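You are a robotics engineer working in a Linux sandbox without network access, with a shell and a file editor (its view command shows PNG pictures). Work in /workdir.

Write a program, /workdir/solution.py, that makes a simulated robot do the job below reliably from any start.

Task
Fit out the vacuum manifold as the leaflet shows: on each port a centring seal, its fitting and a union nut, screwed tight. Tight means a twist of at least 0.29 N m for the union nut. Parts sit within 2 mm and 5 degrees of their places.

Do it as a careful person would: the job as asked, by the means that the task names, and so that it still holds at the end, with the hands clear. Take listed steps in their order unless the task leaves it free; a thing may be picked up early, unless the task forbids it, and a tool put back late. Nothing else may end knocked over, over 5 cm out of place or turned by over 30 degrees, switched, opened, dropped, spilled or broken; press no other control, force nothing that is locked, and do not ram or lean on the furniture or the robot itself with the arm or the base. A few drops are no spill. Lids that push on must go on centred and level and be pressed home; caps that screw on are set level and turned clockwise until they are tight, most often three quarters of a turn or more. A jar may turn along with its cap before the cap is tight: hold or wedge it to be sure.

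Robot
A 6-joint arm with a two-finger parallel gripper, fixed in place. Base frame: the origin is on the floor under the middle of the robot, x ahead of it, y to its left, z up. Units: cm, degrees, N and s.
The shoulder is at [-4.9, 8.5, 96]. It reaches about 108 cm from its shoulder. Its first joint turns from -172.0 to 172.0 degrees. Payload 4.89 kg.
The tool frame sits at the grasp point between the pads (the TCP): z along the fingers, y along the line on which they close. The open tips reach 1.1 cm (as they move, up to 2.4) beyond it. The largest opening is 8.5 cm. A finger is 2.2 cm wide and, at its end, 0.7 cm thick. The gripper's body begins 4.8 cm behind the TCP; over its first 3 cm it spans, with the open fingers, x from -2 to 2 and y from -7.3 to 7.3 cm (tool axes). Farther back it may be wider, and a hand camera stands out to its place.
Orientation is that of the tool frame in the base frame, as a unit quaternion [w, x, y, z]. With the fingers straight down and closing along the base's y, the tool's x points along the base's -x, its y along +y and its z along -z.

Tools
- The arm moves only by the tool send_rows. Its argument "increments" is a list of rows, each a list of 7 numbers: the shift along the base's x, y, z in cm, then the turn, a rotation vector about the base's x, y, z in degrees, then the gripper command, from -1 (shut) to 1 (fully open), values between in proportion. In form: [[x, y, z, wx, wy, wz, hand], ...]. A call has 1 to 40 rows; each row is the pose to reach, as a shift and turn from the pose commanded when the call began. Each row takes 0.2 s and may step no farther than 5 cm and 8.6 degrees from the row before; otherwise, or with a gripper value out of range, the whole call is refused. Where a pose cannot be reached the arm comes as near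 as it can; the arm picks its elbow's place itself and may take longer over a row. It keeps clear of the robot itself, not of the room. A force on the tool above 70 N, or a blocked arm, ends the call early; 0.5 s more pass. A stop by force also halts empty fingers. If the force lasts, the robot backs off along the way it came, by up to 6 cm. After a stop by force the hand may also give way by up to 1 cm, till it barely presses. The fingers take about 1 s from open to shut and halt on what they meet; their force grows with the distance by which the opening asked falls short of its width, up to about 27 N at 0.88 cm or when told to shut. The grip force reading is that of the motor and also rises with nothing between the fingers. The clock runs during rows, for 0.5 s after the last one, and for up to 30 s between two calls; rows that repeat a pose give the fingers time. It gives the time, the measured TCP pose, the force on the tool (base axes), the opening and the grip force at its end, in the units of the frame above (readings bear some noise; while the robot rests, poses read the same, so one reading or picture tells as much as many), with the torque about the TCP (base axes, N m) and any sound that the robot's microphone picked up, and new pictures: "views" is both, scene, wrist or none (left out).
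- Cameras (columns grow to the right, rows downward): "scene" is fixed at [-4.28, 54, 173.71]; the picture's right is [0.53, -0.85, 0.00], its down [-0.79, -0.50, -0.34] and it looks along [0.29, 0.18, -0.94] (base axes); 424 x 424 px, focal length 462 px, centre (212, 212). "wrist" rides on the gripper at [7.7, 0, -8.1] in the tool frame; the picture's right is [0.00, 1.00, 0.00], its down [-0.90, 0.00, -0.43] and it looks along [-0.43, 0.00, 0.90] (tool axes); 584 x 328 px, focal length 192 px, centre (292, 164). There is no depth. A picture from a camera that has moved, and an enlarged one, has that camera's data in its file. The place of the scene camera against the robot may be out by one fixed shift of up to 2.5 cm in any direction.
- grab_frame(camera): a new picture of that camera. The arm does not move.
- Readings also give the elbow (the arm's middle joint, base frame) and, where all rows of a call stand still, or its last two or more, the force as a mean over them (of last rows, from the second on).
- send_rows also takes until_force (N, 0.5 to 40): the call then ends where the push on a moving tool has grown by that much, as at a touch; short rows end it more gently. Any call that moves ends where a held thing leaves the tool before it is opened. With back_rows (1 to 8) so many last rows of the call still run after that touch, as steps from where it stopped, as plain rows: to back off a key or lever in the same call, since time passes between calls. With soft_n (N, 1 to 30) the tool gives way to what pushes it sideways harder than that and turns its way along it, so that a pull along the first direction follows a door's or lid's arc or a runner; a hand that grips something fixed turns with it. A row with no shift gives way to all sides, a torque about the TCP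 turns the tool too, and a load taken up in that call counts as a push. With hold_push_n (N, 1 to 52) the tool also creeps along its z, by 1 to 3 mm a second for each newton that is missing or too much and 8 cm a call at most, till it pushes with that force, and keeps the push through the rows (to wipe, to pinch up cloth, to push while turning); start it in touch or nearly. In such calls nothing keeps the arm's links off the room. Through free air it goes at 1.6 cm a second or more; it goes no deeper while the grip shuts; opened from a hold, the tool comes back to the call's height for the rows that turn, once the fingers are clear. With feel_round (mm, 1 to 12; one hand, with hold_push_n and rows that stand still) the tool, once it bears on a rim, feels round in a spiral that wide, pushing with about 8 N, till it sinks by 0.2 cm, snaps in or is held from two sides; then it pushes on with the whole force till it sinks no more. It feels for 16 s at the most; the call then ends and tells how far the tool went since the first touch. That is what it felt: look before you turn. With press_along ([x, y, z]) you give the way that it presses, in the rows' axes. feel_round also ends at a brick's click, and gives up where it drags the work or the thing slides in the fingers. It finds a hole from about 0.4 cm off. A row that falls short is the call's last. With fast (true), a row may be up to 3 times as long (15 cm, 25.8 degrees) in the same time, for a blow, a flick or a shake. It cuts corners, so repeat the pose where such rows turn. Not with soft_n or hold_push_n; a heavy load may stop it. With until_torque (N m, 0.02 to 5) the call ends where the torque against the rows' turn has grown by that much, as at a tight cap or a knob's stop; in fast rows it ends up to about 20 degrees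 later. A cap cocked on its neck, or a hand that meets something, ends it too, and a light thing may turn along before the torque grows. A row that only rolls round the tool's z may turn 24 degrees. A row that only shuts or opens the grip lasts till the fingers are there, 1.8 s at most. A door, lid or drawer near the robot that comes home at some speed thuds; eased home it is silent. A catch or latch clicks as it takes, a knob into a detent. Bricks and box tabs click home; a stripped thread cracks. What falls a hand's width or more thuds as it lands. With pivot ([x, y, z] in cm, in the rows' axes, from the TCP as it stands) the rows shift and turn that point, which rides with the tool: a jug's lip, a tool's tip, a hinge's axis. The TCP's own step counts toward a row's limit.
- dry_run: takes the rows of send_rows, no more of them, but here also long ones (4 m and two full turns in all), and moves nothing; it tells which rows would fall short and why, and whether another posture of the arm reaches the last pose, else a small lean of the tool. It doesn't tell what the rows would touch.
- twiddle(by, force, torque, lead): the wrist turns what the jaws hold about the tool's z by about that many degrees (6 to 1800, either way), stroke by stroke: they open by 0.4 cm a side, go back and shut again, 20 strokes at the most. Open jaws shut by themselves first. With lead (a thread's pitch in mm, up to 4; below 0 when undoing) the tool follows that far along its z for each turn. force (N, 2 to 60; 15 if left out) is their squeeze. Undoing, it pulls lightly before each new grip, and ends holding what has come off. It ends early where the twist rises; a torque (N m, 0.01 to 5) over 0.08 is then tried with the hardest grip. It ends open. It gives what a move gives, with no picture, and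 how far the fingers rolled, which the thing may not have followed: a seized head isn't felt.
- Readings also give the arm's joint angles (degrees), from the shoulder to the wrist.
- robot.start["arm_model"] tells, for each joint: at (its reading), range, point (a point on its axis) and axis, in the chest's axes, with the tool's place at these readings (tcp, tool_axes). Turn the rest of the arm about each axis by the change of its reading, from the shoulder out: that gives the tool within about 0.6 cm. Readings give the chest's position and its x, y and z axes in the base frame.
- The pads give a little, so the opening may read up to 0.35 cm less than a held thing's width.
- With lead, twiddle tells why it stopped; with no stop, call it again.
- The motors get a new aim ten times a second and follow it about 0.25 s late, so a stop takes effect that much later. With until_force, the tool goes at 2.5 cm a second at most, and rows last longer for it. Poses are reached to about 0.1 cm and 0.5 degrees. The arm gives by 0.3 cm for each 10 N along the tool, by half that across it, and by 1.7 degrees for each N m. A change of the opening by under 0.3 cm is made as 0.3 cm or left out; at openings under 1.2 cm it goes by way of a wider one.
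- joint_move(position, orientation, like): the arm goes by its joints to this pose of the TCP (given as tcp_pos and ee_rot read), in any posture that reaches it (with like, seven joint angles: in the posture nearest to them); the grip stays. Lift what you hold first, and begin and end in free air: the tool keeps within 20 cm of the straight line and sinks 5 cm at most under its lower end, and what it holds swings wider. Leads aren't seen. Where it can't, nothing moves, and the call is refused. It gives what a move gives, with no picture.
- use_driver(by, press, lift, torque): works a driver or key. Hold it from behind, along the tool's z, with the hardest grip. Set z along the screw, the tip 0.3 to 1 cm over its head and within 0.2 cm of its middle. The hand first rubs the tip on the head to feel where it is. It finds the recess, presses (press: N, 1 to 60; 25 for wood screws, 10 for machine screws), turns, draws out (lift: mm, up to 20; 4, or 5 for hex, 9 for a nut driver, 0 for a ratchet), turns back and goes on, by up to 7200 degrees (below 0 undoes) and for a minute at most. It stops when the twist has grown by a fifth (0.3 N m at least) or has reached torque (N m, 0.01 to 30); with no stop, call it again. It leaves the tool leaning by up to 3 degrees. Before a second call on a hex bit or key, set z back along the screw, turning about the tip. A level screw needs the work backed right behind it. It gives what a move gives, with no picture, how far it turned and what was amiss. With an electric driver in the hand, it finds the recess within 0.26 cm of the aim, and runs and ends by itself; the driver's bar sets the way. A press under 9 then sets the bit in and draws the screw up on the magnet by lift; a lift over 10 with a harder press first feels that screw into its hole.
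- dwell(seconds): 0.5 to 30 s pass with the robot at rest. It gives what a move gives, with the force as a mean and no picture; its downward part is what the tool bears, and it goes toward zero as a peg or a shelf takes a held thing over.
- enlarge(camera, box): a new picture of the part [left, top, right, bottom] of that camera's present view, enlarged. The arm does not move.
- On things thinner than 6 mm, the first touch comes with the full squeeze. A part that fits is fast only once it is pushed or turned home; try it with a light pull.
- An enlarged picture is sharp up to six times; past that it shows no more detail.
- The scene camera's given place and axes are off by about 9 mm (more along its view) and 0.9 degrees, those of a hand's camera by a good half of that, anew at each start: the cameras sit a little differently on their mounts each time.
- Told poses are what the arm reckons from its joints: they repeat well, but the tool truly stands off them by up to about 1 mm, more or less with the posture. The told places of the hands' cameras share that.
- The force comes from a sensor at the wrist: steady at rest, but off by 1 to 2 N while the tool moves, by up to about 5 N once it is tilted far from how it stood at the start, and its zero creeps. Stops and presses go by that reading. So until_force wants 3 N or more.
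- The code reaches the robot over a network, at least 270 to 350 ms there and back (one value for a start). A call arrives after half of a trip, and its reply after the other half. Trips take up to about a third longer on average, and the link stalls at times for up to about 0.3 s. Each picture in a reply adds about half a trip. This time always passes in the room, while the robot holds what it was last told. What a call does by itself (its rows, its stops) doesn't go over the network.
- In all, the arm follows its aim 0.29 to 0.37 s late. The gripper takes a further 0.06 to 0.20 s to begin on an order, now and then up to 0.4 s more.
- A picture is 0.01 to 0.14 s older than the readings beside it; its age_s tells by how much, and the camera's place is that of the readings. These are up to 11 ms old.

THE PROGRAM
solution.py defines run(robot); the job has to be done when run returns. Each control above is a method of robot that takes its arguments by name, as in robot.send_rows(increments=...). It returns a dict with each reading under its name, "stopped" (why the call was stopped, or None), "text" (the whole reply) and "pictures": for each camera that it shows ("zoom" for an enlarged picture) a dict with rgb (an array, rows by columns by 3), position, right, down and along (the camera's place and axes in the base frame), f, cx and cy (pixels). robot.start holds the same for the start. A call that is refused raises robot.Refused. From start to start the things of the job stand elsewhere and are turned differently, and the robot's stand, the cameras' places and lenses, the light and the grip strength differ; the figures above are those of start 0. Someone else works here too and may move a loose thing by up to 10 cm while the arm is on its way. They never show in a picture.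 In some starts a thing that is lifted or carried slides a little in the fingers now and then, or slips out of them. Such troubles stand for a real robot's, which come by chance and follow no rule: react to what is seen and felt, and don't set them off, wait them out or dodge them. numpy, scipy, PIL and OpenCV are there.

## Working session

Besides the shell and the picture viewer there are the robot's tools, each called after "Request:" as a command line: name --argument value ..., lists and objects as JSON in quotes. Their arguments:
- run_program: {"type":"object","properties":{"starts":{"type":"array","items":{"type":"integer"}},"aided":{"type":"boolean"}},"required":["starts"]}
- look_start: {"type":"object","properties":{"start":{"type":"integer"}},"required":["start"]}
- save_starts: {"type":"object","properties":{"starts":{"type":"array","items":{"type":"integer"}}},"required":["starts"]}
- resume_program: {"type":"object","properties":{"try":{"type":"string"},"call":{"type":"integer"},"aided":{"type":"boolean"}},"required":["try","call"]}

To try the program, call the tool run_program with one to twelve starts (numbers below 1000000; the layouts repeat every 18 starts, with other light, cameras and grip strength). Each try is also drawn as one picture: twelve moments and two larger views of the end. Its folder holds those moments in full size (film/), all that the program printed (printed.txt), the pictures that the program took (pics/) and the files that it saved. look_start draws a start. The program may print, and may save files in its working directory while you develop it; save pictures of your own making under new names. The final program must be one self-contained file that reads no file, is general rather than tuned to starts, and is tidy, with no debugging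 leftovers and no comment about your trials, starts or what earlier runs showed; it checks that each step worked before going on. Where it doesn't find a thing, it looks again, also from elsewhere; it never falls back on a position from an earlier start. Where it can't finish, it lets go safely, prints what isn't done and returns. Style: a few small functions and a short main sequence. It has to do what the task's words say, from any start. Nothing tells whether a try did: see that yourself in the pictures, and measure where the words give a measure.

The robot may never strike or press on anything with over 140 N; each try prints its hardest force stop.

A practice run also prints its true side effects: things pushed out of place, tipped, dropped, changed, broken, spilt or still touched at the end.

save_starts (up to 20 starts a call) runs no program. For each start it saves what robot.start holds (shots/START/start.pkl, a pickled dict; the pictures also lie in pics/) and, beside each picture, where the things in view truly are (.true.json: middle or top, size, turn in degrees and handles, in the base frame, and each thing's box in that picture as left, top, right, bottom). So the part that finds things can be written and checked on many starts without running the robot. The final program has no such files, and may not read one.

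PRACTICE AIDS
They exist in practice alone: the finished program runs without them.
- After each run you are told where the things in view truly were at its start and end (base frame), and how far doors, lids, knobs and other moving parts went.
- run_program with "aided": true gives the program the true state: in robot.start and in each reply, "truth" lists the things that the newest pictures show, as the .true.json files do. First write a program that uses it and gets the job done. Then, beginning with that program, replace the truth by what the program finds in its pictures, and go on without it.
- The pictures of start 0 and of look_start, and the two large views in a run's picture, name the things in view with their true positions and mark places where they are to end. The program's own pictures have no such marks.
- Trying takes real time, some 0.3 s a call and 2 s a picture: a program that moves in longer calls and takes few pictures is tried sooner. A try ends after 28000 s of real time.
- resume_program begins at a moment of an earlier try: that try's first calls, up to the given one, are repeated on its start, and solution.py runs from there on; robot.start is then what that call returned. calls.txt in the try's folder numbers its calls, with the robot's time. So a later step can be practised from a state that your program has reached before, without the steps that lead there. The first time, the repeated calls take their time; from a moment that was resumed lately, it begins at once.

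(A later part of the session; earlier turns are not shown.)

View /workdir/pics/a.png

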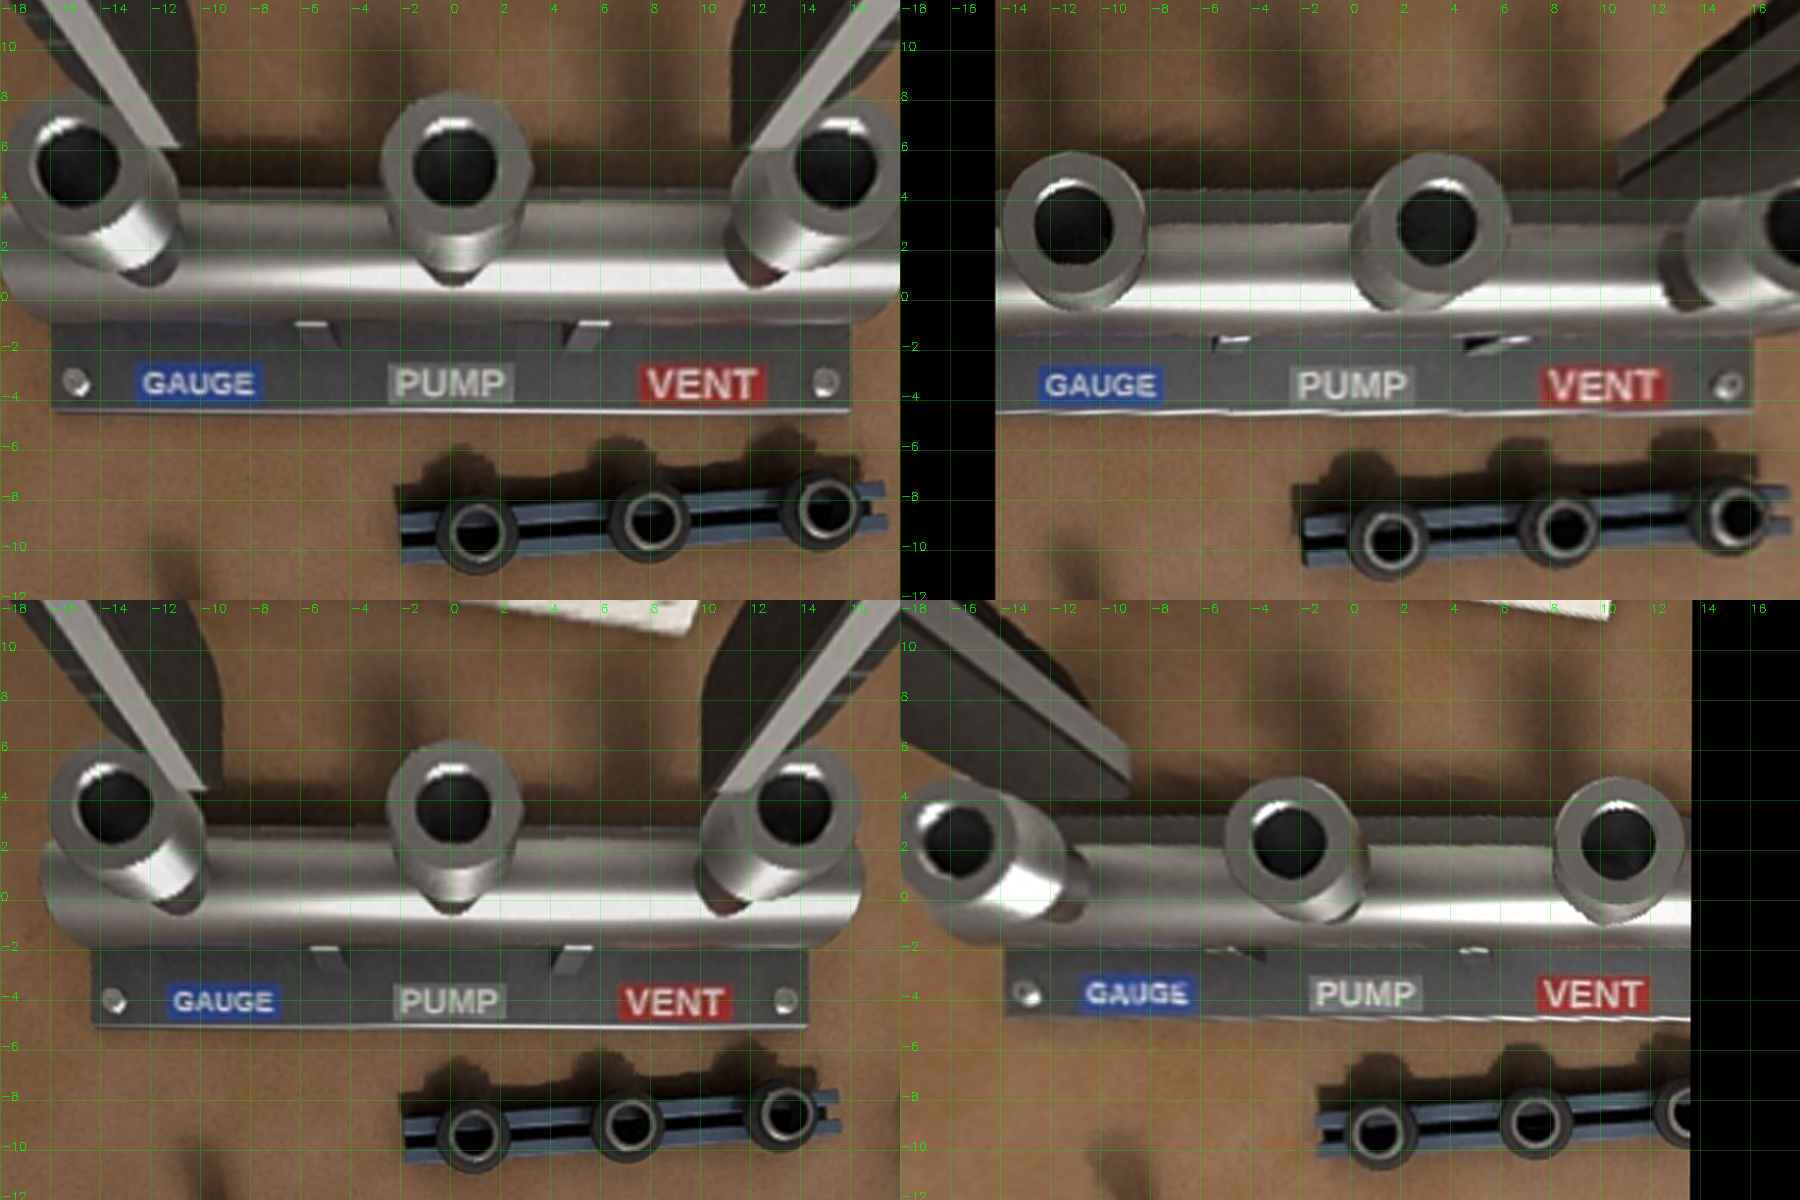

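```bash
cd /workdir; mkdir -p src; cat > src/a_head.py <<'E'
"""Fit out the vacuum manifold: three seals, three fittings, three union nuts.

All parts are round, so the hand camera finds them by their circular edges.
Lengths are in cm and angles in degrees. The hand's stance is a heading (where
its camera faces) and a tilt (how far its fingers lean that way).
"""
import itertools
from collections import namedtuple

import cv2
import numpy as np
from scipy.optimize import least_squares
from scipy.spatial.transform import Rotation

# body: (bottom, top, radius) cylinders; rings: (height, radius) edges;
# width: where the pads close; pinch: height of that place; depth: its tool z.
Shape = namedtuple("Shape", "name body rings width pinch depth")
FLANGE = ((0, 0.4, 1.8), (0.4, 0.8, 1.25))
FLANGE_RINGS = ((0.4, 1.75), (0.8, 1.2))
PORT = Shape("port", ((-1.8, 0, 2.0),), ((0, 1.2), (-0.15, 1.1), (0, 1.9)), 4.0, 0, 0)
SEAL = Shape("centring seal", ((0.35, 0.75, 1.6), (0, 1.1, 1.06)),
             ((1.1, 0.84), (1.0, 1.06), (0.55, 1.6)), 3.2, 0.55, 1.95)
GAUGE = Shape("blue gauge head", FLANGE + ((0.8, 2.2, 0.9), (2.2, 6.6, 1.2), (6.6, 7.4, 0.6)),
              FLANGE_RINGS + ((2.2, 1.2), (4.4, 1.23), (4.8, 1.23), (6.35, 1.2), (7.4, 0.55)),
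              2.4, 5.0, 0)
NOZZLE = Shape("hose nozzle", FLANGE + ((0.8, 5.4, 0.93),),
               FLANGE_RINGS + ((5.4, 0.55), (5.4, 0.95)), 1.85, 4.6, 0)
VALVE = Shape("red vent valve", FLANGE + ((0.8, 3.3, 1.05), (3.9, 5.6, 1.2)),
              FLANGE_RINGS + ((3.9, 1.2), (5.5, 1.18), (5.6, 0.28)), 2.2, 4.7, 0)
NUT = Shape("union nut", ((0, 2.5, 2.58),),
            ((2.5, 1.4), (2.42, 1.35), (2.5, 2.45), (2.38, 2.55)), 5.2, 2.5, 0.45)

BENCH_GUESS = 74.0
PORT_HEIGHT, PORT_SPACING, REST_HEIGHT = 8.8, 10.0, 1.2
UP = np.array([0.0, 0.0, 1.0])


class Failure(Exception):
    """The job cannot be carried on."""


def facing(heading):
    return np.array([np.cos(np.radians(heading)), np.sin(np.radians(heading)), 0.0])


def bearing(vector):
    return np.degrees(np.arctan2(vector[1], vector[0]))


def unit(vectors):
    return vectors / np.linalg.norm(vectors, axis=-1, keepdims=True)


def height_of(shape):
    return max(top for _, top, _ in shape.body)


E
cat > src/b_vision.py <<'E'
# ---------------------------------------------------------------- seeing

class View:
    """A picture with the place and axes (columns) of its camera."""

    def __init__(self, picture, position, axes):
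        self.position, self.axes = position, axes
        self.f, self.centre = picture["f"], np.array([picture["cx"], picture["cy"]])
        self.rgb = picture["rgb"].astype(np.float32)
        self.tone = cv2.GaussianBlur(np.sqrt(self.rgb), (0, 0), 0.7)
        self.slopes = [cv2.Sobel(self.tone, cv2.CV_32F, *d) / 8 for d in ((1, 0), (0, 1))]

    def project(self, points):
        local = (points - self.position) @ self.axes
        return self.centre + self.f * local[..., :2] / np.maximum(local[..., 2:], 0.1)

    def sample(self, image, points):
        pixels = (np.atleast_2d(self.project(points)) - 0.5).astype(np.float32)
        pixels = pixels if pixels.ndim == 3 else pixels[None]
        return cv2.remap(image, pixels, None, cv2.INTER_LINEAR, borderMode=cv2.BORDER_REPLICATE)

    def covers(self, points):
        pixels = self.project(points)
        return ((pixels > 0) & (pixels < self.rgb.shape[1::-1])).all(-1)

    def colours(self, points):
        """Masks of the points that look blue and that look red."""
        r, g, b = np.moveaxis(self.sample(self.rgb, points) + 4, -1, 0)
        return b > 1.6 * r, (r > 1.9 * g) & (r > 1.7 * b) & (g < 1.3 * b)


def flat_grid(centre, half, cell):
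    steps = np.arange(-half, half + cell / 2, cell)
    x, y = np.meshgrid(steps, steps)
    return centre + np.stack([x, y, 0 * x], -1)


def ring_map(view, shape, grid):
    """How well an upright part matches the picture at each place of a level grid."""
    cell, total = grid[0, 1, 0] - grid[0, 0, 0], 0
    for z, radius in shape.rings:
        flat = view.sample(view.tone, grid + z * UP)
        gx, gy = (cv2.Sobel(flat, cv2.CV_32F, *d) / (8 * cell) for d in ((1, 0), (0, 1)))
        energy = ((gx * gx + gy * gy).sum(2) + 4) / (view.covers(grid + z * UP) + 1e-6)
        x, y, _ = np.moveaxis(flat_grid(0, cell * int(radius / cell + 3), cell), -1, 0)
        ring = np.exp(-0.5 * ((np.hypot(x, y) - radius) / (0.5 * cell)) ** 2)
        ring, angle = ring / ring.sum(), 2 * np.arctan2(y, x)
        total += cv2.filter2D((gx * gx - gy * gy).sum(2) / energy, -1, ring * np.cos(angle))
        total += cv2.filter2D((2 * gx * gy).sum(2) / energy, -1, ring * np.sin(angle))
    return total / len(shape.rings)


def ring_peaks(view, shape, centre, half, count, cell=0.15):
    """The likeliest places (with scores) of an upright part within a square."""
    grid = flat_grid(centre, half + 3, cell)
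    score = ring_map(view, shape, grid)
    peak = score == cv2.dilate(score, np.ones((int(2 / cell),) * 2))
    peak &= np.abs(grid - centre).max(-1) <= half
    best = np.argsort(-score[peak])[:count]
    return grid[peak][best], score[peak][best]


def outline(shape, frame, to_camera):
    """Points and tangents of the part's edges that the part itself does not hide."""
    angle = np.linspace(0, 2 * np.pi, 48, endpoint=False)
    out = np.stack([np.cos(angle), np.sin(angle), 0 * angle], 1)
    points = np.vstack([radius * out + z * UP for z, radius in shape.rings])
    tangents = np.tile(np.cross(UP, out), (len(shape.rings), 1))
    rays = unit(frame.inv().apply(to_camera) - points)
    way = points[:, None] + np.arange(0.3, 8, 0.15)[:, None] * rays[:, None]
    hidden = np.zeros(len(points), bool)
    for bottom, top, radius in shape.body:
        hidden |= ((way[..., 2] > bottom + 0.03) & (way[..., 2] < top - 0.03)
                   & (np.hypot(way[..., 0], way[..., 1]) < radius - 0.06)).any(1)
    return frame.apply(points[~hidden]), frame.apply(tangents[~hidden])


def edge_score(view, shape, feet, frame):
    """How well the part's edges lie on edges of the picture, for each place of its foot."""
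    middle = feet.mean(0)
    points, tangents = outline(shape, frame, view.position - middle)
    along = unit(view.project(middle + points + 0.01 * tangents) - view.project(middle + points))
    gx, gy = (view.sample(slope, feet[:, None] + points) for slope in view.slopes)
    across = np.linalg.norm(gx * along[:, 1:] - gy * along[:, :1], axis=2)
    stray = np.linalg.norm(gx * along[:, :1] + gy * along[:, 1:], axis=2)
    return ((across - stray) / (across + stray + 0.6)).mean(1)


def fit(view, shape, foot, moves, frame=Rotation.identity(), step=0.08):
    """Shift the part along the given moves till it fits best; gives its foot and score."""
    offsets = np.array(list(itertools.product(range(-3, 4), repeat=len(moves)))) @ moves
    for _ in range(4):
        feet = foot + step * offsets
        scores = edge_score(view, shape, feet, frame)
        foot, step = feet[scores.argmax()], step / 2.3
    return foot, scores.max()


def level_moves():
    return np.eye(3)[:2]


def free_moves(view, point):
    return np.vstack([level_moves(), 2 * unit(point - view.position)])


def spot_ports(view, centre):
    """The three ports, from the blue label to the red one, or None."""
    places, scores = ring_peaks(view, PORT, centre, 45, 20)
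    label = flat_grid(0, 0.6, 0.2).reshape(-1, 3) - (PORT_HEIGHT - 0.5) * UP
    best, ports = 0.2, None
    for trio in itertools.permutations(range(len(places)), 3):
        first, middle, last = places[list(trio)]
        if (scores[list(trio)].min() > best
                and abs(np.linalg.norm(last - first) - 2 * PORT_SPACING) < 2
                and np.linalg.norm(first + last - 2 * middle) < 0.8):
            front = 3.4 * np.cross(unit(last - first), UP)
            if (view.colours(first + front + label)[0].mean()
                    + view.colours(last + front + label)[1].mean()) > 0.15:
                best, ports = scores[list(trio)].min(), places[list(trio)]
    return ports


E
cat > dev/t1.py <<'E'
import sys,pickle,time,json; sys.path.insert(0,'dev')
exec(open('src/a_head.py').read()+open('src/b_vision.py').read())
out={}
for s in range(18):
    L=pickle.load(open(f'runs/{9 if s<12 else 10:03d}_start{s}/log.pkl','rb'))
    res=[]
    for p in L:
        v=View(p,p['position'],np.array([p['right'],p['down'],p['along']]).T); c=np.array([*p['tcp'][:2],82.8])
        t=time.time(); P=spot_ports(v,c); t=time.time()-t
        res.append(None if P is None else (P[1,:2].round(1).tolist(),round(bearing(P[2]-P[0])),round(np.linalg.norm(P[2]-P[0]),1)))
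        if p is L[0]:
            P0=P; pl,sc=ring_peaks(v,PORT,c,45,5); sc0=sc.round(2)
            label = flat_grid(0, 0.6, 0.2).reshape(-1, 3) - (PORT_HEIGHT - 0.5) * UP; fr=3.4*np.cross(unit(P[2]-P[0]),UP)
            col=(v.colours(P[0]+fr+label)[0].mean().round(2),v.colours(P[2]+fr+label)[1].mean().round(2))
    print(s,res,sc0,[float(c) for c in col],round(t,1))
    T=json.load(open(f'shots/{s}/pics/000_scene.true.json'))['things']; ex=unit(P0[2]-P0[0]); ey=np.cross(UP,ex)
    out[s]=[(round((np.array(t['centre'])-P0[1])@ex),round((np.array(t['centre'])-P0[1])@ey)) for t in T]
A=np.vstack(list(out.values())); print(A.min(0),A.max(0))
E
python3 dev/t1.py
```

```text
0 [([12.8, 82.7], 0, np.float64(20.1)), ([12.9, 82.9], 0, np.float64(20.3)), ([12.6, 82.5], 0, np.float64(20.3))] [0.84 0.73 0.72 0.71 0.69] [0.84, 0.0] 0.3
1 [([17.6, 67.1], 0, np.float64(19.6)), ([18.0, 67.3], 0, np.float64(19.8)), ([17.1, 67.1], 0, np.float64(19.7))] [0.86 0.79 0.67 0.67 0.64] [0.35, 0.0] 0.3
2 [([49.7, 52.0], -45, np.float64(20.6)), ([49.0, 52.4], -45, np.float64(20.7)), None] [0.76 0.74 0.74 0.72 0.65] [0.33, 0.0] 0.3
3 [([13.6, 67.4], 0, np.float64(19.5)), ([14.2, 67.4], 0, np.float64(19.7)), ([13.3, 67.4], -1, np.float64(20.0))] [0.91 0.81 0.74 0.7  0.67] [0.39, 0.0] 0.3
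4 [([8.4, 61.9], 0, np.float64(19.9)), ([8.5, 61.7], 0, np.float64(19.8)), None] [0.76 0.69 0.65 0.63 0.62] [0.37, 0.0] 0.3
5 [([12.9, 71.8], 0, np.float64(19.5)), ([13.3, 71.9], 0, np.float64(19.8)), ([12.2, 71.9], 1, np.float64(19.5))] [0.79 0.7  0.66 0.64 0.63] [0.18, 0.0] 0.3
6 [([17.8, 71.8], 1, np.float64(19.8)), ([17.8, 71.5], 1, np.float64(20.0)), ([17.9, 72.1], 1, np.float64(20.1))] [0.79 0.76 0.69 0.67 0.65] [0.53, 0.0] 0.3Traceback (most recent call last):
  File "/workdir/dev/t1.py", line 13, in <module>
    label = flat_grid(0, 0.6, 0.2).reshape(-1, 3) - (PORT_HEIGHT - 0.5) * UP; fr=3.4*np.cross(unit(P[2]-P[0]),UP)
                                                                                                   ~^^^
TypeError: 'NoneType' object is not subscriptable
```

```bash
cd /workdir && ls -la . src dev runs && cat src/a_head.py src/b_vision.py dev/t1.py
```

```text
.:
total 36
drwxr-xr-x  8 agent agent 4096 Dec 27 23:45 .
drwxr-xr-x 22 root  root  4096 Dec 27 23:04 ..
drwxr-xr-x  2 agent agent 4096 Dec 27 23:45 dev
drwxr-xr-x  2 agent agent 4096 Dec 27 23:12 pics
drwxr-xr-x 27 agent agent 4096 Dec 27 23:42 runs
drwxr-xr-x 20 agent agent 4096 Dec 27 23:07 shots
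-rw-r--r--  1 agent agent 3050 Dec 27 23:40 solution.py
drwxr-xr-x  2 agent agent 4096 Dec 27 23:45 src
drwxr-xr-x  3 agent agent 4096 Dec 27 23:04 start0

dev:
total 76
drwxr-xr-x 2 agent agent 4096 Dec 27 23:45 .
drwxr-xr-x 8 agent agent 4096 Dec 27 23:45 ..
-rw-r--r-- 1 agent agent 2232 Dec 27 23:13 ba.py
-rw-r--r-- 1 agent agent 2037 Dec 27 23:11 base.py
-rw-r--r-- 1 agent agent  176 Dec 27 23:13 cal.npy
-rw-r--r-- 1 agent agent  669 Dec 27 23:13 chk.py
-rw-r--r-- 1 agent agent 1812 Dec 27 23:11 exp1.py
-rw-r--r-- 1 agent agent 1125 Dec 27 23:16 exp2.py
-rw-r--r-- 1 agent agent 1614 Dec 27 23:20 exp3.py
-rw-r--r-- 1 agent agent 1832 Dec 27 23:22 exp4.py
-rw-r--r-- 1 agent agent 2619 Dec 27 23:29 exp5.py
-rw-r--r-- 1 agent agent 1013 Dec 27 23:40 exp6.py
-rw-r--r-- 1 agent agent 1304 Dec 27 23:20 fit0.py
-rw-r--r-- 1 agent agent 1341 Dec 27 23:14 meas.py
-rw-r--r-- 1 agent agent 1018 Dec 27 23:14 meas2.py
-rw-r--r-- 1 agent agent 1505 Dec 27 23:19 meas3.py
-rw-r--r-- 1 agent agent  859 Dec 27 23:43 meas4.py
-rw-r--r-- 1 agent agent  679 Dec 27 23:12 mont.py
-rw-r--r-- 1 agent agent 1205 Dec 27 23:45 t1.py

runs:
total 108
drwxr-xr-x 27 agent agent 4096 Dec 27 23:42 .
drwxr-xr-x  8 agent agent 4096 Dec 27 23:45 ..
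drwxr-xr-x  3 agent agent 4096 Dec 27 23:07 002_start1
drwxr-xr-x  4 agent agent 4096 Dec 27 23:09 003_start1
drwxr-xr-x  4 agent agent 4096 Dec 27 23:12 004_start12
drwxr-xr-x  4 agent agent 4096 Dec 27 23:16 005_start12
drwxr-xr-x  4 agent agent 4096 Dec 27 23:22 006_start12
drwxr-xr-x  4 agent agent 4096 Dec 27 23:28 007_start12
drwxr-xr-x  4 agent agent 4096 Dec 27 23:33 008_start12
drwxr-xr-x  4 agent agent 4096 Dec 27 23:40 009_start0
drwxr-xr-x  4 agent agent 4096 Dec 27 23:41 009_start1
drwxr-xr-x  4 agent agent 4096 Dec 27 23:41 009_start10
drwxr-xr-x  4 agent agent 4096 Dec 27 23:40 009_start11
drwxr-xr-x  4 agent agent 4096 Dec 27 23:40 009_start2
drwxr-xr-x  4 agent agent 4096 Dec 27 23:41 009_start3
drwxr-xr-x  4 agent agent 4096 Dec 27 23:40 009_start4
drwxr-xr-x  4 agent agent 4096 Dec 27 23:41 009_start5
drwxr-xr-x  4 agent agent 4096 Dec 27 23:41 009_start6
drwxr-xr-x  4 agent agent 4096 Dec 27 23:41 009_start7
drwxr-xr-x  4 agent agent 4096 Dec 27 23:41 009_start8
drwxr-xr-x  4 agent agent 4096 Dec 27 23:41 009_start9
drwxr-xr-x  4 agent agent 4096 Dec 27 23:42 010_start12
drwxr-xr-x  4 agent agent 4096 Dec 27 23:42 010_start13
drwxr-xr-x  4 agent agent 4096 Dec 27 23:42 010_start14
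drwxr-xr-x  4 agent agent 4096 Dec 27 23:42 010_start15
drwxr-xr-x  4 agent agent 4096 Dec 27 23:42 010_start16
drwxr-xr-x  4 agent agent 4096 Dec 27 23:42 010_start17

src:
total 20
drwxr-xr-x 2 agent agent 4096 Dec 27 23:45 .
drwxr-xr-x 8 agent agent 4096 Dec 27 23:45 ..
-rw-r--r-- 1 agent agent 2162 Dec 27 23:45 a_head.py
-rw-r--r-- 1 agent agent 5815 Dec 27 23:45 b_vision.py
"""Fit out the vacuum manifold: three seals, three fittings, three union nuts.

All parts are round, so the hand camera finds them by their circular edges.
Lengths are in cm and angles in degrees. The hand's stance is a heading (where
its camera faces) and a tilt (how far its fingers lean that way).
"""
import itertools
from collections import namedtuple

import cv2
import numpy as np
from scipy.optimize import least_squares
from scipy.spatial.transform import Rotation

# body: (bottom, top, radius) cylinders; rings: (height, radius) edges;
# width: where the pads close; pinch: height of that place; depth: its tool z.
Shape = namedtuple("Shape", "name body rings width pinch depth")
FLANGE = ((0, 0.4, 1.8), (0.4, 0.8, 1.25))
FLANGE_RINGS = ((0.4, 1.75), (0.8, 1.2))
PORT = Shape("port", ((-1.8, 0, 2.0),), ((0, 1.2), (-0.15, 1.1), (0, 1.9)), 4.0, 0, 0)
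SEAL = Shape("centring seal", ((0.35, 0.75, 1.6), (0, 1.1, 1.06)),
             ((1.1, 0.84), (1.0, 1.06), (0.55, 1.6)), 3.2, 0.55, 1.95)
GAUGE = Shape("blue gauge head", FLANGE + ((0.8, 2.2, 0.9), (2.2, 6.6, 1.2), (6.6, 7.4, 0.6)),
              FLANGE_RINGS + ((2.2, 1.2), (4.4, 1.23), (4.8, 1.23), (6.35, 1.2), (7.4, 0.55)),
              2.4, 5.0, 0)
NOZZLE = Shape("hose nozzle", FLANGE + ((0.8, 5.4, 0.93),),
               FLANGE_RINGS + ((5.4, 0.55), (5.4, 0.95)), 1.85, 4.6, 0)
VALVE = Shape("red vent valve", FLANGE + ((0.8, 3.3, 1.05), (3.9, 5.6, 1.2)),
              FLANGE_RINGS + ((3.9, 1.2), (5.5, 1.18), (5.6, 0.28)), 2.2, 4.7, 0)
NUT = Shape("union nut", ((0, 2.5, 2.58),),
            ((2.5, 1.4), (2.42, 1.35), (2.5, 2.45), (2.38, 2.55)), 5.2, 2.5, 0.45)

BENCH_GUESS = 74.0
PORT_HEIGHT, PORT_SPACING, REST_HEIGHT = 8.8, 10.0, 1.2
UP = np.array([0.0, 0.0, 1.0])


class Failure(Exception):
    """The job cannot be carried on."""


def facing(heading):
    return np.array([np.cos(np.radians(heading)), np.sin(np.radians(heading)), 0.0])


def bearing(vector):
    return np.degrees(np.arctan2(vector[1], vector[0]))


def unit(vectors):
    return vectors / np.linalg.norm(vectors, axis=-1, keepdims=True)


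def height_of(shape):
    return max(top for _, top, _ in shape.body)


# ---------------------------------------------------------------- seeing

class View:
    """A picture with the place and axes (columns) of its camera."""

    def __init__(self, picture, position, axes):
        self.position, self.axes = position, axes
        self.f, self.centre = picture["f"], np.array([picture["cx"], picture["cy"]])
        self.rgb = picture["rgb"].astype(np.float32)
        self.tone = cv2.GaussianBlur(np.sqrt(self.rgb), (0, 0), 0.7)
        self.slopes = [cv2.Sobel(self.tone, cv2.CV_32F, *d) / 8 for d in ((1, 0), (0, 1))]

    def project(self, points):
        local = (points - self.position) @ self.axes
        return self.centre + self.f * local[..., :2] / np.maximum(local[..., 2:], 0.1)

    def sample(self, image, points):
        pixels = (np.atleast_2d(self.project(points)) - 0.5).astype(np.float32)
        pixels = pixels if pixels.ndim == 3 else pixels[None]
        return cv2.remap(image, pixels, None, cv2.INTER_LINEAR, borderMode=cv2.BORDER_REPLICATE)

    def covers(self, points):
        pixels = self.project(points)
        return ((pixels > 0) & (pixels < self.rgb.shape[1::-1])).all(-1)

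    def colours(self, points):
        """Masks of the points that look blue and that look red."""
        r, g, b = np.moveaxis(self.sample(self.rgb, points) + 4, -1, 0)
        return b > 1.6 * r, (r > 1.9 * g) & (r > 1.7 * b) & (g < 1.3 * b)


def flat_grid(centre, half, cell):
    steps = np.arange(-half, half + cell / 2, cell)
    x, y = np.meshgrid(steps, steps)
    return centre + np.stack([x, y, 0 * x], -1)


def ring_map(view, shape, grid):
    """How well an upright part matches the picture at each place of a level grid."""
    cell, total = grid[0, 1, 0] - grid[0, 0, 0], 0
    for z, radius in shape.rings:
        flat = view.sample(view.tone, grid + z * UP)
        gx, gy = (cv2.Sobel(flat, cv2.CV_32F, *d) / (8 * cell) for d in ((1, 0), (0, 1)))
        energy = ((gx * gx + gy * gy).sum(2) + 4) / (view.covers(grid + z * UP) + 1e-6)
        x, y, _ = np.moveaxis(flat_grid(0, cell * int(radius / cell + 3), cell), -1, 0)
        ring = np.exp(-0.5 * ((np.hypot(x, y) - radius) / (0.5 * cell)) ** 2)
        ring, angle = ring / ring.sum(), 2 * np.arctan2(y, x)
        total += cv2.filter2D((gx * gx - gy * gy).sum(2) / energy, -1, ring * np.cos(angle))
        total += cv2.filter2D((2 * gx * gy).sum(2) / energy, -1, ring * np.sin(angle))
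    return total / len(shape.rings)


def ring_peaks(view, shape, centre, half, count, cell=0.15):
    """The likeliest places (with scores) of an upright part within a square."""
    grid = flat_grid(centre, half + 3, cell)
    score = ring_map(view, shape, grid)
    peak = score == cv2.dilate(score, np.ones((int(2 / cell),) * 2))
    peak &= np.abs(grid - centre).max(-1) <= half
    best = np.argsort(-score[peak])[:count]
    return grid[peak][best], score[peak][best]


def outline(shape, frame, to_camera):
    """Points and tangents of the part's edges that the part itself does not hide."""
    angle = np.linspace(0, 2 * np.pi, 48, endpoint=False)
    out = np.stack([np.cos(angle), np.sin(angle), 0 * angle], 1)
    points = np.vstack([radius * out + z * UP for z, radius in shape.rings])
    tangents = np.tile(np.cross(UP, out), (len(shape.rings), 1))
    rays = unit(frame.inv().apply(to_camera) - points)
    way = points[:, None] + np.arange(0.3, 8, 0.15)[:, None] * rays[:, None]
    hidden = np.zeros(len(points), bool)
    for bottom, top, radius in shape.body:
        hidden |= ((way[..., 2] > bottom + 0.03) & (way[..., 2] < top - 0.03)
                   & (np.hypot(way[..., 0], way[..., 1]) < radius - 0.06)).any(1)
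    return frame.apply(points[~hidden]), frame.apply(tangents[~hidden])


def edge_score(view, shape, feet, frame):
    """How well the part's edges lie on edges of the picture, for each place of its foot."""
    middle = feet.mean(0)
    points, tangents = outline(shape, frame, view.position - middle)
    along = unit(view.project(middle + points + 0.01 * tangents) - view.project(middle + points))
    gx, gy = (view.sample(slope, feet[:, None] + points) for slope in view.slopes)
    across = np.linalg.norm(gx * along[:, 1:] - gy * along[:, :1], axis=2)
    stray = np.linalg.norm(gx * along[:, :1] + gy * along[:, 1:], axis=2)
    return ((across - stray) / (across + stray + 0.6)).mean(1)


def fit(view, shape, foot, moves, frame=Rotation.identity(), step=0.08):
    """Shift the part along the given moves till it fits best; gives its foot and score."""
    offsets = np.array(list(itertools.product(range(-3, 4), repeat=len(moves)))) @ moves
    for _ in range(4):
        feet = foot + step * offsets
        scores = edge_score(view, shape, feet, frame)
        foot, step = feet[scores.argmax()], step / 2.3
    return foot, scores.max()


def level_moves():
    return np.eye(3)[:2]


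def free_moves(view, point):
    return np.vstack([level_moves(), 2 * unit(point - view.position)])


def spot_ports(view, centre):
    """The three ports, from the blue label to the red one, or None."""
    places, scores = ring_peaks(view, PORT, centre, 45, 20)
    label = flat_grid(0, 0.6, 0.2).reshape(-1, 3) - (PORT_HEIGHT - 0.5) * UP
    best, ports = 0.2, None
    for trio in itertools.permutations(range(len(places)), 3):
        first, middle, last = places[list(trio)]
        if (scores[list(trio)].min() > best
                and abs(np.linalg.norm(last - first) - 2 * PORT_SPACING) < 2
                and np.linalg.norm(first + last - 2 * middle) < 0.8):
            front = 3.4 * np.cross(unit(last - first), UP)
            if (view.colours(first + front + label)[0].mean()
                    + view.colours(last + front + label)[1].mean()) > 0.15:
                best, ports = scores[list(trio)].min(), places[list(trio)]
    return ports


import sys,pickle,time,json; sys.path.insert(0,'dev')
exec(open('src/a_head.py').read()+open('src/b_vision.py').read())
out={}
for s in range(18):
    L=pickle.load(open(f'runs/{9 if s<12 else 10:03d}_start{s}/log.pkl','rb'))
    res=[]
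    for p in L:
        v=View(p,p['position'],np.array([p['right'],p['down'],p['along']]).T); c=np.array([*p['tcp'][:2],82.8])
        t=time.time(); P=spot_ports(v,c); t=time.time()-t
        res.append(None if P is None else (P[1,:2].round(1).tolist(),round(bearing(P[2]-P[0])),round(np.linalg.norm(P[2]-P[0]),1)))
        if p is L[0]:
            P0=P; pl,sc=ring_peaks(v,PORT,c,45,5); sc0=sc.round(2)
            label = flat_grid(0, 0.6, 0.2).reshape(-1, 3) - (PORT_HEIGHT - 0.5) * UP; fr=3.4*np.cross(unit(P[2]-P[0]),UP)
            col=(v.colours(P[0]+fr+label)[0].mean().round(2),v.colours(P[2]+fr+label)[1].mean().round(2))
    print(s,res,sc0,[float(c) for c in col],round(t,1))
    T=json.load(open(f'shots/{s}/pics/000_scene.true.json'))['things']; ex=unit(P0[2]-P0[0]); ey=np.cross(UP,ex)
    out[s]=[(round((np.array(t['centre'])-P0[1])@ex),round((np.array(t['centre'])-P0[1])@ey)) for t in T]
A=np.vstack(list(out.values())); print(A.min(0),A.max(0))
```

```bash
cd /workdir && cat dev/base.py dev/mont.py && cat dev/exp3.py dev/exp4.py dev/exp5.py dev/exp6.py
```

```text
import numpy as np, pickle
from scipy.spatial.transform import Rotation as Rot
DOWN = Rot.from_matrix(np.diag([-1.0, 1.0, -1.0]))
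def orient(h, tilt=0.0, lean=0.0):
    return Rot.from_euler('ZYX', [h, -tilt, lean], degrees=True) * DOWN
class Arm:
    def __init__(s, robot):
        s.robot, s.last, s.grip = robot, robot.start, 1.0
        s.log=[]
    @property
    def pos(s): return np.array(s.last['tcp_pos'])
    @property
    def rot(s):
        w,x,y,z = s.last['ee_rot']; return Rot.from_quat([x,y,z,w])
    def send(s, rows, **kw):
        s.last = s.robot.send_rows(increments=[[float(v) for v in r] for r in rows], **kw)
        if s.last['stopped']: print('STOP', s.last['stopped'])
        return s.last
    def move(s, pos=None, rot=None, grip=None, step=4.0, hold=1, **kw):
        if grip is not None: s.grip = grip
        d = np.zeros(3) if pos is None else np.array(pos, float) - s.pos
        w = np.zeros(3) if rot is None else (rot * s.rot.inv()).as_rotvec(degrees=True)
        n = int(max(1, np.ceil(np.linalg.norm(d)/step), np.ceil(np.linalg.norm(w)/8)))
        rows = [[*(d*k/n), *(w*k/n), s.grip] for k in list(range(1,n+1))+[n]*hold]
        return s.send(rows, **kw)
    def shot(s, tag, camera='wrist', box=None):
        r = s.robot.grab_frame(camera=camera) if box is None else s.robot.enlarge(camera=camera, box=[int(b) for b in box])
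        p = dict(r['pictures']['zoom' if box is not None else camera]); p['tag']=tag; p['tcp']=s.pos; p['q']=s.last['ee_rot']; p['width']=s.last['gripper_width']; p['J']=s.last['joint angles']
        s.log.append(p); return p
    def save(s): pickle.dump(s.log, open('log.pkl','wb'))
def project(p, X):
    d = np.asarray(X,float) - p['position']
    z = d @ p['along']
    return np.stack([p['cx'] + p['f']*(d@p['right'])/z, p['cy'] + p['f']*(d@p['down'])/z], -1)
def ray(p, u, v):
    return p['along'] + p['right']*(u-p['cx'])/p['f'] + p['down']*(v-p['cy'])/p['f']
def on_plane(p, u, v, z):
    r = ray(p,u,v); return p['position'] + r*(z-p['position'][2])/r[2]
import sys, pickle, cv2, numpy as np
def montage(ims, cols, path, scale=1, labels=None):
    h=max(i.shape[0] for i in ims); w=max(i.shape[1] for i in ims)
    rows=(len(ims)+cols-1)//cols
    W=np.zeros((rows*h,cols*w,3),np.uint8)
    for k,i in enumerate(ims):
        if i.ndim==2: i=np.dstack([i]*3)
        i=np.ascontiguousarray(np.clip(i,0,255).astype(np.uint8))
        if labels: cv2.putText(i,str(labels[k]),(3,14),0,0.45,(255,255,0),1)
        W[(k//cols)*h:(k//cols)*h+i.shape[0],(k%cols)*w:(k%cols)*w+i.shape[1]]=i
    if scale!=1: W=cv2.resize(W,None,fx=scale,fy=scale,interpolation=cv2.INTER_AREA if scale<1 else cv2.INTER_CUBIC)
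    cv2.imwrite(path,W[:,:,::-1])
PORTS=[np.array([3.05+10*k,66.97,82.8]) for k in range(3)]
def rep(a,tag): 
    r=a.last; print(tag,'pos',r['tcp_pos'],'F',r['wrist_force'],'M',r['moment'],'w',r['gripper_width'],r['grip_force'],r.get('sound',''))
def tr(a,name,near):
    r=a.robot.grab_frame(camera='wrist')
    T=[t for t in r['truth'] if name in t['name']]
    if T:
        t=min(T,key=lambda t:np.linalg.norm(np.array(t['centre'][:2])-near[:2])); print('   truth',t['name'],t['centre'],t['yaw'],t['tilt'],t['foot_top_z'])
    p=dict(r['pictures']['wrist']); p['tag']='full'; a.log.append(p)
def go(a,pos,rot=None,**k):
    a.move(pos,rot,**k); a.move(pos,rot)
def pick(a,name,xy,z,g,rot):
    a.move([*a.pos[:2],96]); a.move([*xy,96],rot,grip=g); go(a,[*xy,z+3],rot); a.move([*xy,z],rot,step=1); a.move(grip=-1,hold=2); rep(a,'grip')
    a.move([*xy,96]); tr(a,name,a.pos)
def run(robot):
    a = Arm(robot); R=orient(90)
    for k,xy in enumerate([(14.04,57.58),(20.52,58.08),(27.0,58.58)]):
        pick(a,'seal',xy,77.8-0.1*k,0.1,R)
        P=PORTS[k]
        a.move([*P[:2],96]); go(a,[*P[:2],86.2],R); tr(a,'seal',P)
        a.move([*P[:2],84.5],step=0.1,until_force=4); rep(a,'down'); tr(a,'seal',P)
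        a.move(grip=0.1,hold=2); a.move([*P[:2],90]); tr(a,'seal',P)
    for k,(n,xy) in enumerate([('gauge',(-9.35,50.1)),('nozzle',(3.5,50.9)),('valve',(-15.4,74.7))]):
        pick(a,n,xy,78.5,0.1,R)
        P=PORTS[k]
        a.move([*P[:2],96]); go(a,[*P[:2],89],R); tr(a,n,P)
        a.move([*P[:2],87],step=0.1,until_force=4); rep(a,'down'); tr(a,n,P)
        a.move(grip=0.1,hold=2); a.move([*P[:2],96]); tr(a,n,P)
    a.save()
PORTS=[np.array([3.05+10*k,66.97,82.8]) for k in range(3)]
def rep(a,tag): 
    r=a.last; print(tag,'pos',r['tcp_pos'],'F',r['wrist_force'],'M',r['moment'],'w',r['gripper_width'],r['grip_force'],r.get('sound',''))
def tr(a,name,near):
    r=a.robot.grab_frame(camera='wrist')
    T=[t for t in r['truth'] if name in t['name']]
    if T:
        t=min(T,key=lambda t:np.linalg.norm(np.array(t['centre'][:2])-near[:2])); print('   truth',t['name'],t['centre'],t['yaw'],t['tilt'],t['foot_top_z'])
    p=dict(r['pictures']['wrist']); p['tag']='full'; a.log.append(p)
def go(a,pos,rot=None,**k):
    a.move(pos,rot,**k); a.move(pos,rot)
def pick(a,name,xy,z,g,rot):
    a.move([*a.pos[:2],96]); a.move([*xy,96],rot,grip=g); go(a,[*xy,z+3],rot); a.move([*xy,z],rot,step=1); a.move(grip=-1,hold=2); rep(a,'grip')
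    a.move([*xy,96]); tr(a,name,a.pos)

def turn(a,centre,deg,drop=0,**k):
    n=int(np.ceil(abs(deg)/8))
    rows=[[0,0,-drop*i/n,0,0,deg*i/n,a.grip] for i in range(1,n+1)]
    return a.send(rows,pivot=[float(v) for v in (centre[0]-a.pos[0],centre[1]-a.pos[1],0)],**k)
def run(robot):
    a = Arm(robot); R=orient(90); a.grip=0.1
    P=PORTS[2]
    pick(a,'nut',(23.3,47.2),76.9,0.7,orient(150)); R=orient(150)
    a.move([*P[:2],96]); go(a,[*P[:2],92.2],R); tr(a,'nut',P)
    a.move([*P[:2],87.5],step=0.25,until_force=4); rep(a,'down')
    a.move([*P[:2],84],step=0.1,until_force=4); rep(a,'down'); tr(a,'nut',P)
    for s in range(8):
        for j in range(3):
            r=turn(a,P,-40,hold_push_n=6,until_torque=0.45); rep(a,'turn'); tr(a,'nut',P)
            if r['stopped']: break
        print(r['text'])
        if r['stopped']: break
        a.move(grip=0.55,hold=1); a.move([*P[:2],a.pos[2]],R); a.move(grip=-1,hold=1); rep(a,'regrip')
    a.move(grip=0.7,hold=1);a.move([*P[:2],96]); tr(a,'nut',P)
    a.save()
PORTS=[np.array([3.05+10*k,66.97,82.8]) for k in range(3)]
def rep(a,tag): 
    r=a.last; print(tag,'pos',r['tcp_pos'],'F',r['wrist_force'],'M',r['moment'],'w',r['gripper_width'],r['grip_force'],r.get('sound',''))
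def tr(a,name,near):
    r=a.robot.grab_frame(camera='wrist')
    T=[t for t in r['truth'] if name in t['name']]
    if T:
        t=min(T,key=lambda t:np.linalg.norm(np.array(t['centre'][:2])-near[:2])); print('   truth',t['name'],t['centre'],t['yaw'],t['tilt'],t['foot_top_z'])
    p=dict(r['pictures']['wrist']); p['tag']='full'; a.log.append(p)
def go(a,pos,rot=None,**k):
    a.move(pos,rot,**k); a.move(pos,rot)
def pick(a,name,xy,z,g,rot):
    a.move([*a.pos[:2],96]); a.move([*xy,96],rot,grip=g); go(a,[*xy,z+3],rot); a.move([*xy,z],rot,step=1); a.move(grip=-1,hold=2); rep(a,'grip')
    a.move([*xy,96]); tr(a,name,a.pos)

def turn(a,centre,deg,drop=0,**k):
    n=int(np.ceil(abs(deg)/8))
    rows=[[0,0,-drop*i/n,0,0,deg*i/n,a.grip] for i in range(1,n+1)]
    return a.send(rows,pivot=[float(v) for v in (centre[0]-a.pos[0],centre[1]-a.pos[1],0)],**k)

T=np.array([-0.7,0,0.5])
def at(top,h,t=25): 
    R=orient(h,t); return np.array(top)-R.apply(T),R
def arc(a,P,z,h0,h1,drop,step=8,**k):
    n=int(np.ceil(abs(h1-h0)/step)); rows=[]
    p0,R0=at([*P[:2],z],h0)
    for i in range(1,n+1):
        p,R=at([*P[:2],z-drop*i/n],h0+(h1-h0)*i/n); rows.append([*(p-p0),0,0,(h1-h0)*i/n,a.grip])
    return a.send(rows,**k)
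def run(robot):
    a = Arm(robot); a.grip=0.6
    P=PORTS[0]
    a.move([*a.pos[:2],98]); a.move(*at([36.43,56.35,96],30)); go(a,*at([36.43,56.35,80],30)); a.move(*at([36.43,56.35,76.5],30),step=0.5,until_force=5); a.move(grip=-1,hold=1); rep(a,'grip')
    a.move(*at([36.43,56.35,98],30)); tr(a,'nut',a.pos); a.shot('held',box=[212,120,372,260])
    a.move(*at([*P[:2],98],130)); go(a,*at([*P[:2],93.8],130)); tr(a,'nut',P)
    a.move(*at([*P[:2],87],130),step=0.25,until_force=4); rep(a,'down'); tr(a,'nut',P)
    a.move(*at([*P[:2],84],130),step=0.1,until_force=4); rep(a,'down'); tr(a,'nut',P)
    z=84.85
    for s in range(7):
        r=arc(a,P,z,130,10,0.1,until_torque=0.2); rep(a,'turn'); tr(a,'nut',P); z-=0.1
        if r['stopped']: break
        a.move(grip=0.55,hold=0); arc(a,P,z,10,130,0); go(a,*at([*P[:2],z],130)); a.move(grip=-1,hold=0); rep(a,'regrip')
    h=130
    for s in range(40):
        r=arc(a,P,z,h,h-3,0.0025); h-=3; r=a.last=robot.dwell(seconds=0.5); print('step',h,r['moment'],r['wrist_force'],r.get('sound'))
        if r['moment'][2]>0.6: break
    tr(a,'nut',P)
    a.move(grip=0.7,hold=1);a.move([*a.pos[:2],96]); tr(a,'nut',P)
    a.save()
def run(robot):
    a = Arm(robot); c=robot.start['pictures']['scene']
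    aim=c['position']+c['along']*(74-c['position'][2])/c['along'][2]
    az=np.degrees(np.arctan2(aim[1],aim[0]))
    a.move([*a.pos[:2],108])
    for daz,rad in ((0,68),(-18,68),(18,68)):
        t=np.radians(az+daz)
        a.move([rad*np.cos(t),rad*np.sin(t),108],orient(az+daz)); a.shot('full')
    if abs(c['position'][0]-11.34)<0.1:
        for row in [[0]*6]*4+[[0,0,-0.1,0,0,0]]*4+[[0,0,-2,0,0,0]]*4+[[0,0,0,0,0,3]]*4+[[0]*6]*2:
            r=a.send([[*row,1]]); print(row,r['tcp_pos'],(a.rot*DOWN.inv()).as_euler('ZYX',degrees=True).round(2))
        for g in (0.5,0,0.5,-1):
            r=a.send([[0]*6+[g]]); print(g,r['tcp_pos'],(a.rot*DOWN.inv()).as_euler('ZYX',degrees=True).round(2),r['gripper_width'],r['t'])
        for k in range(3):
            r=a.last=robot.dwell(seconds=0.5); print(r['tcp_pos'],(a.rot*DOWN.inv()).as_euler('ZYX',degrees=True).round(2),r['moment'],r['wrist_force'])
        print(r.keys())
    a.save()
```

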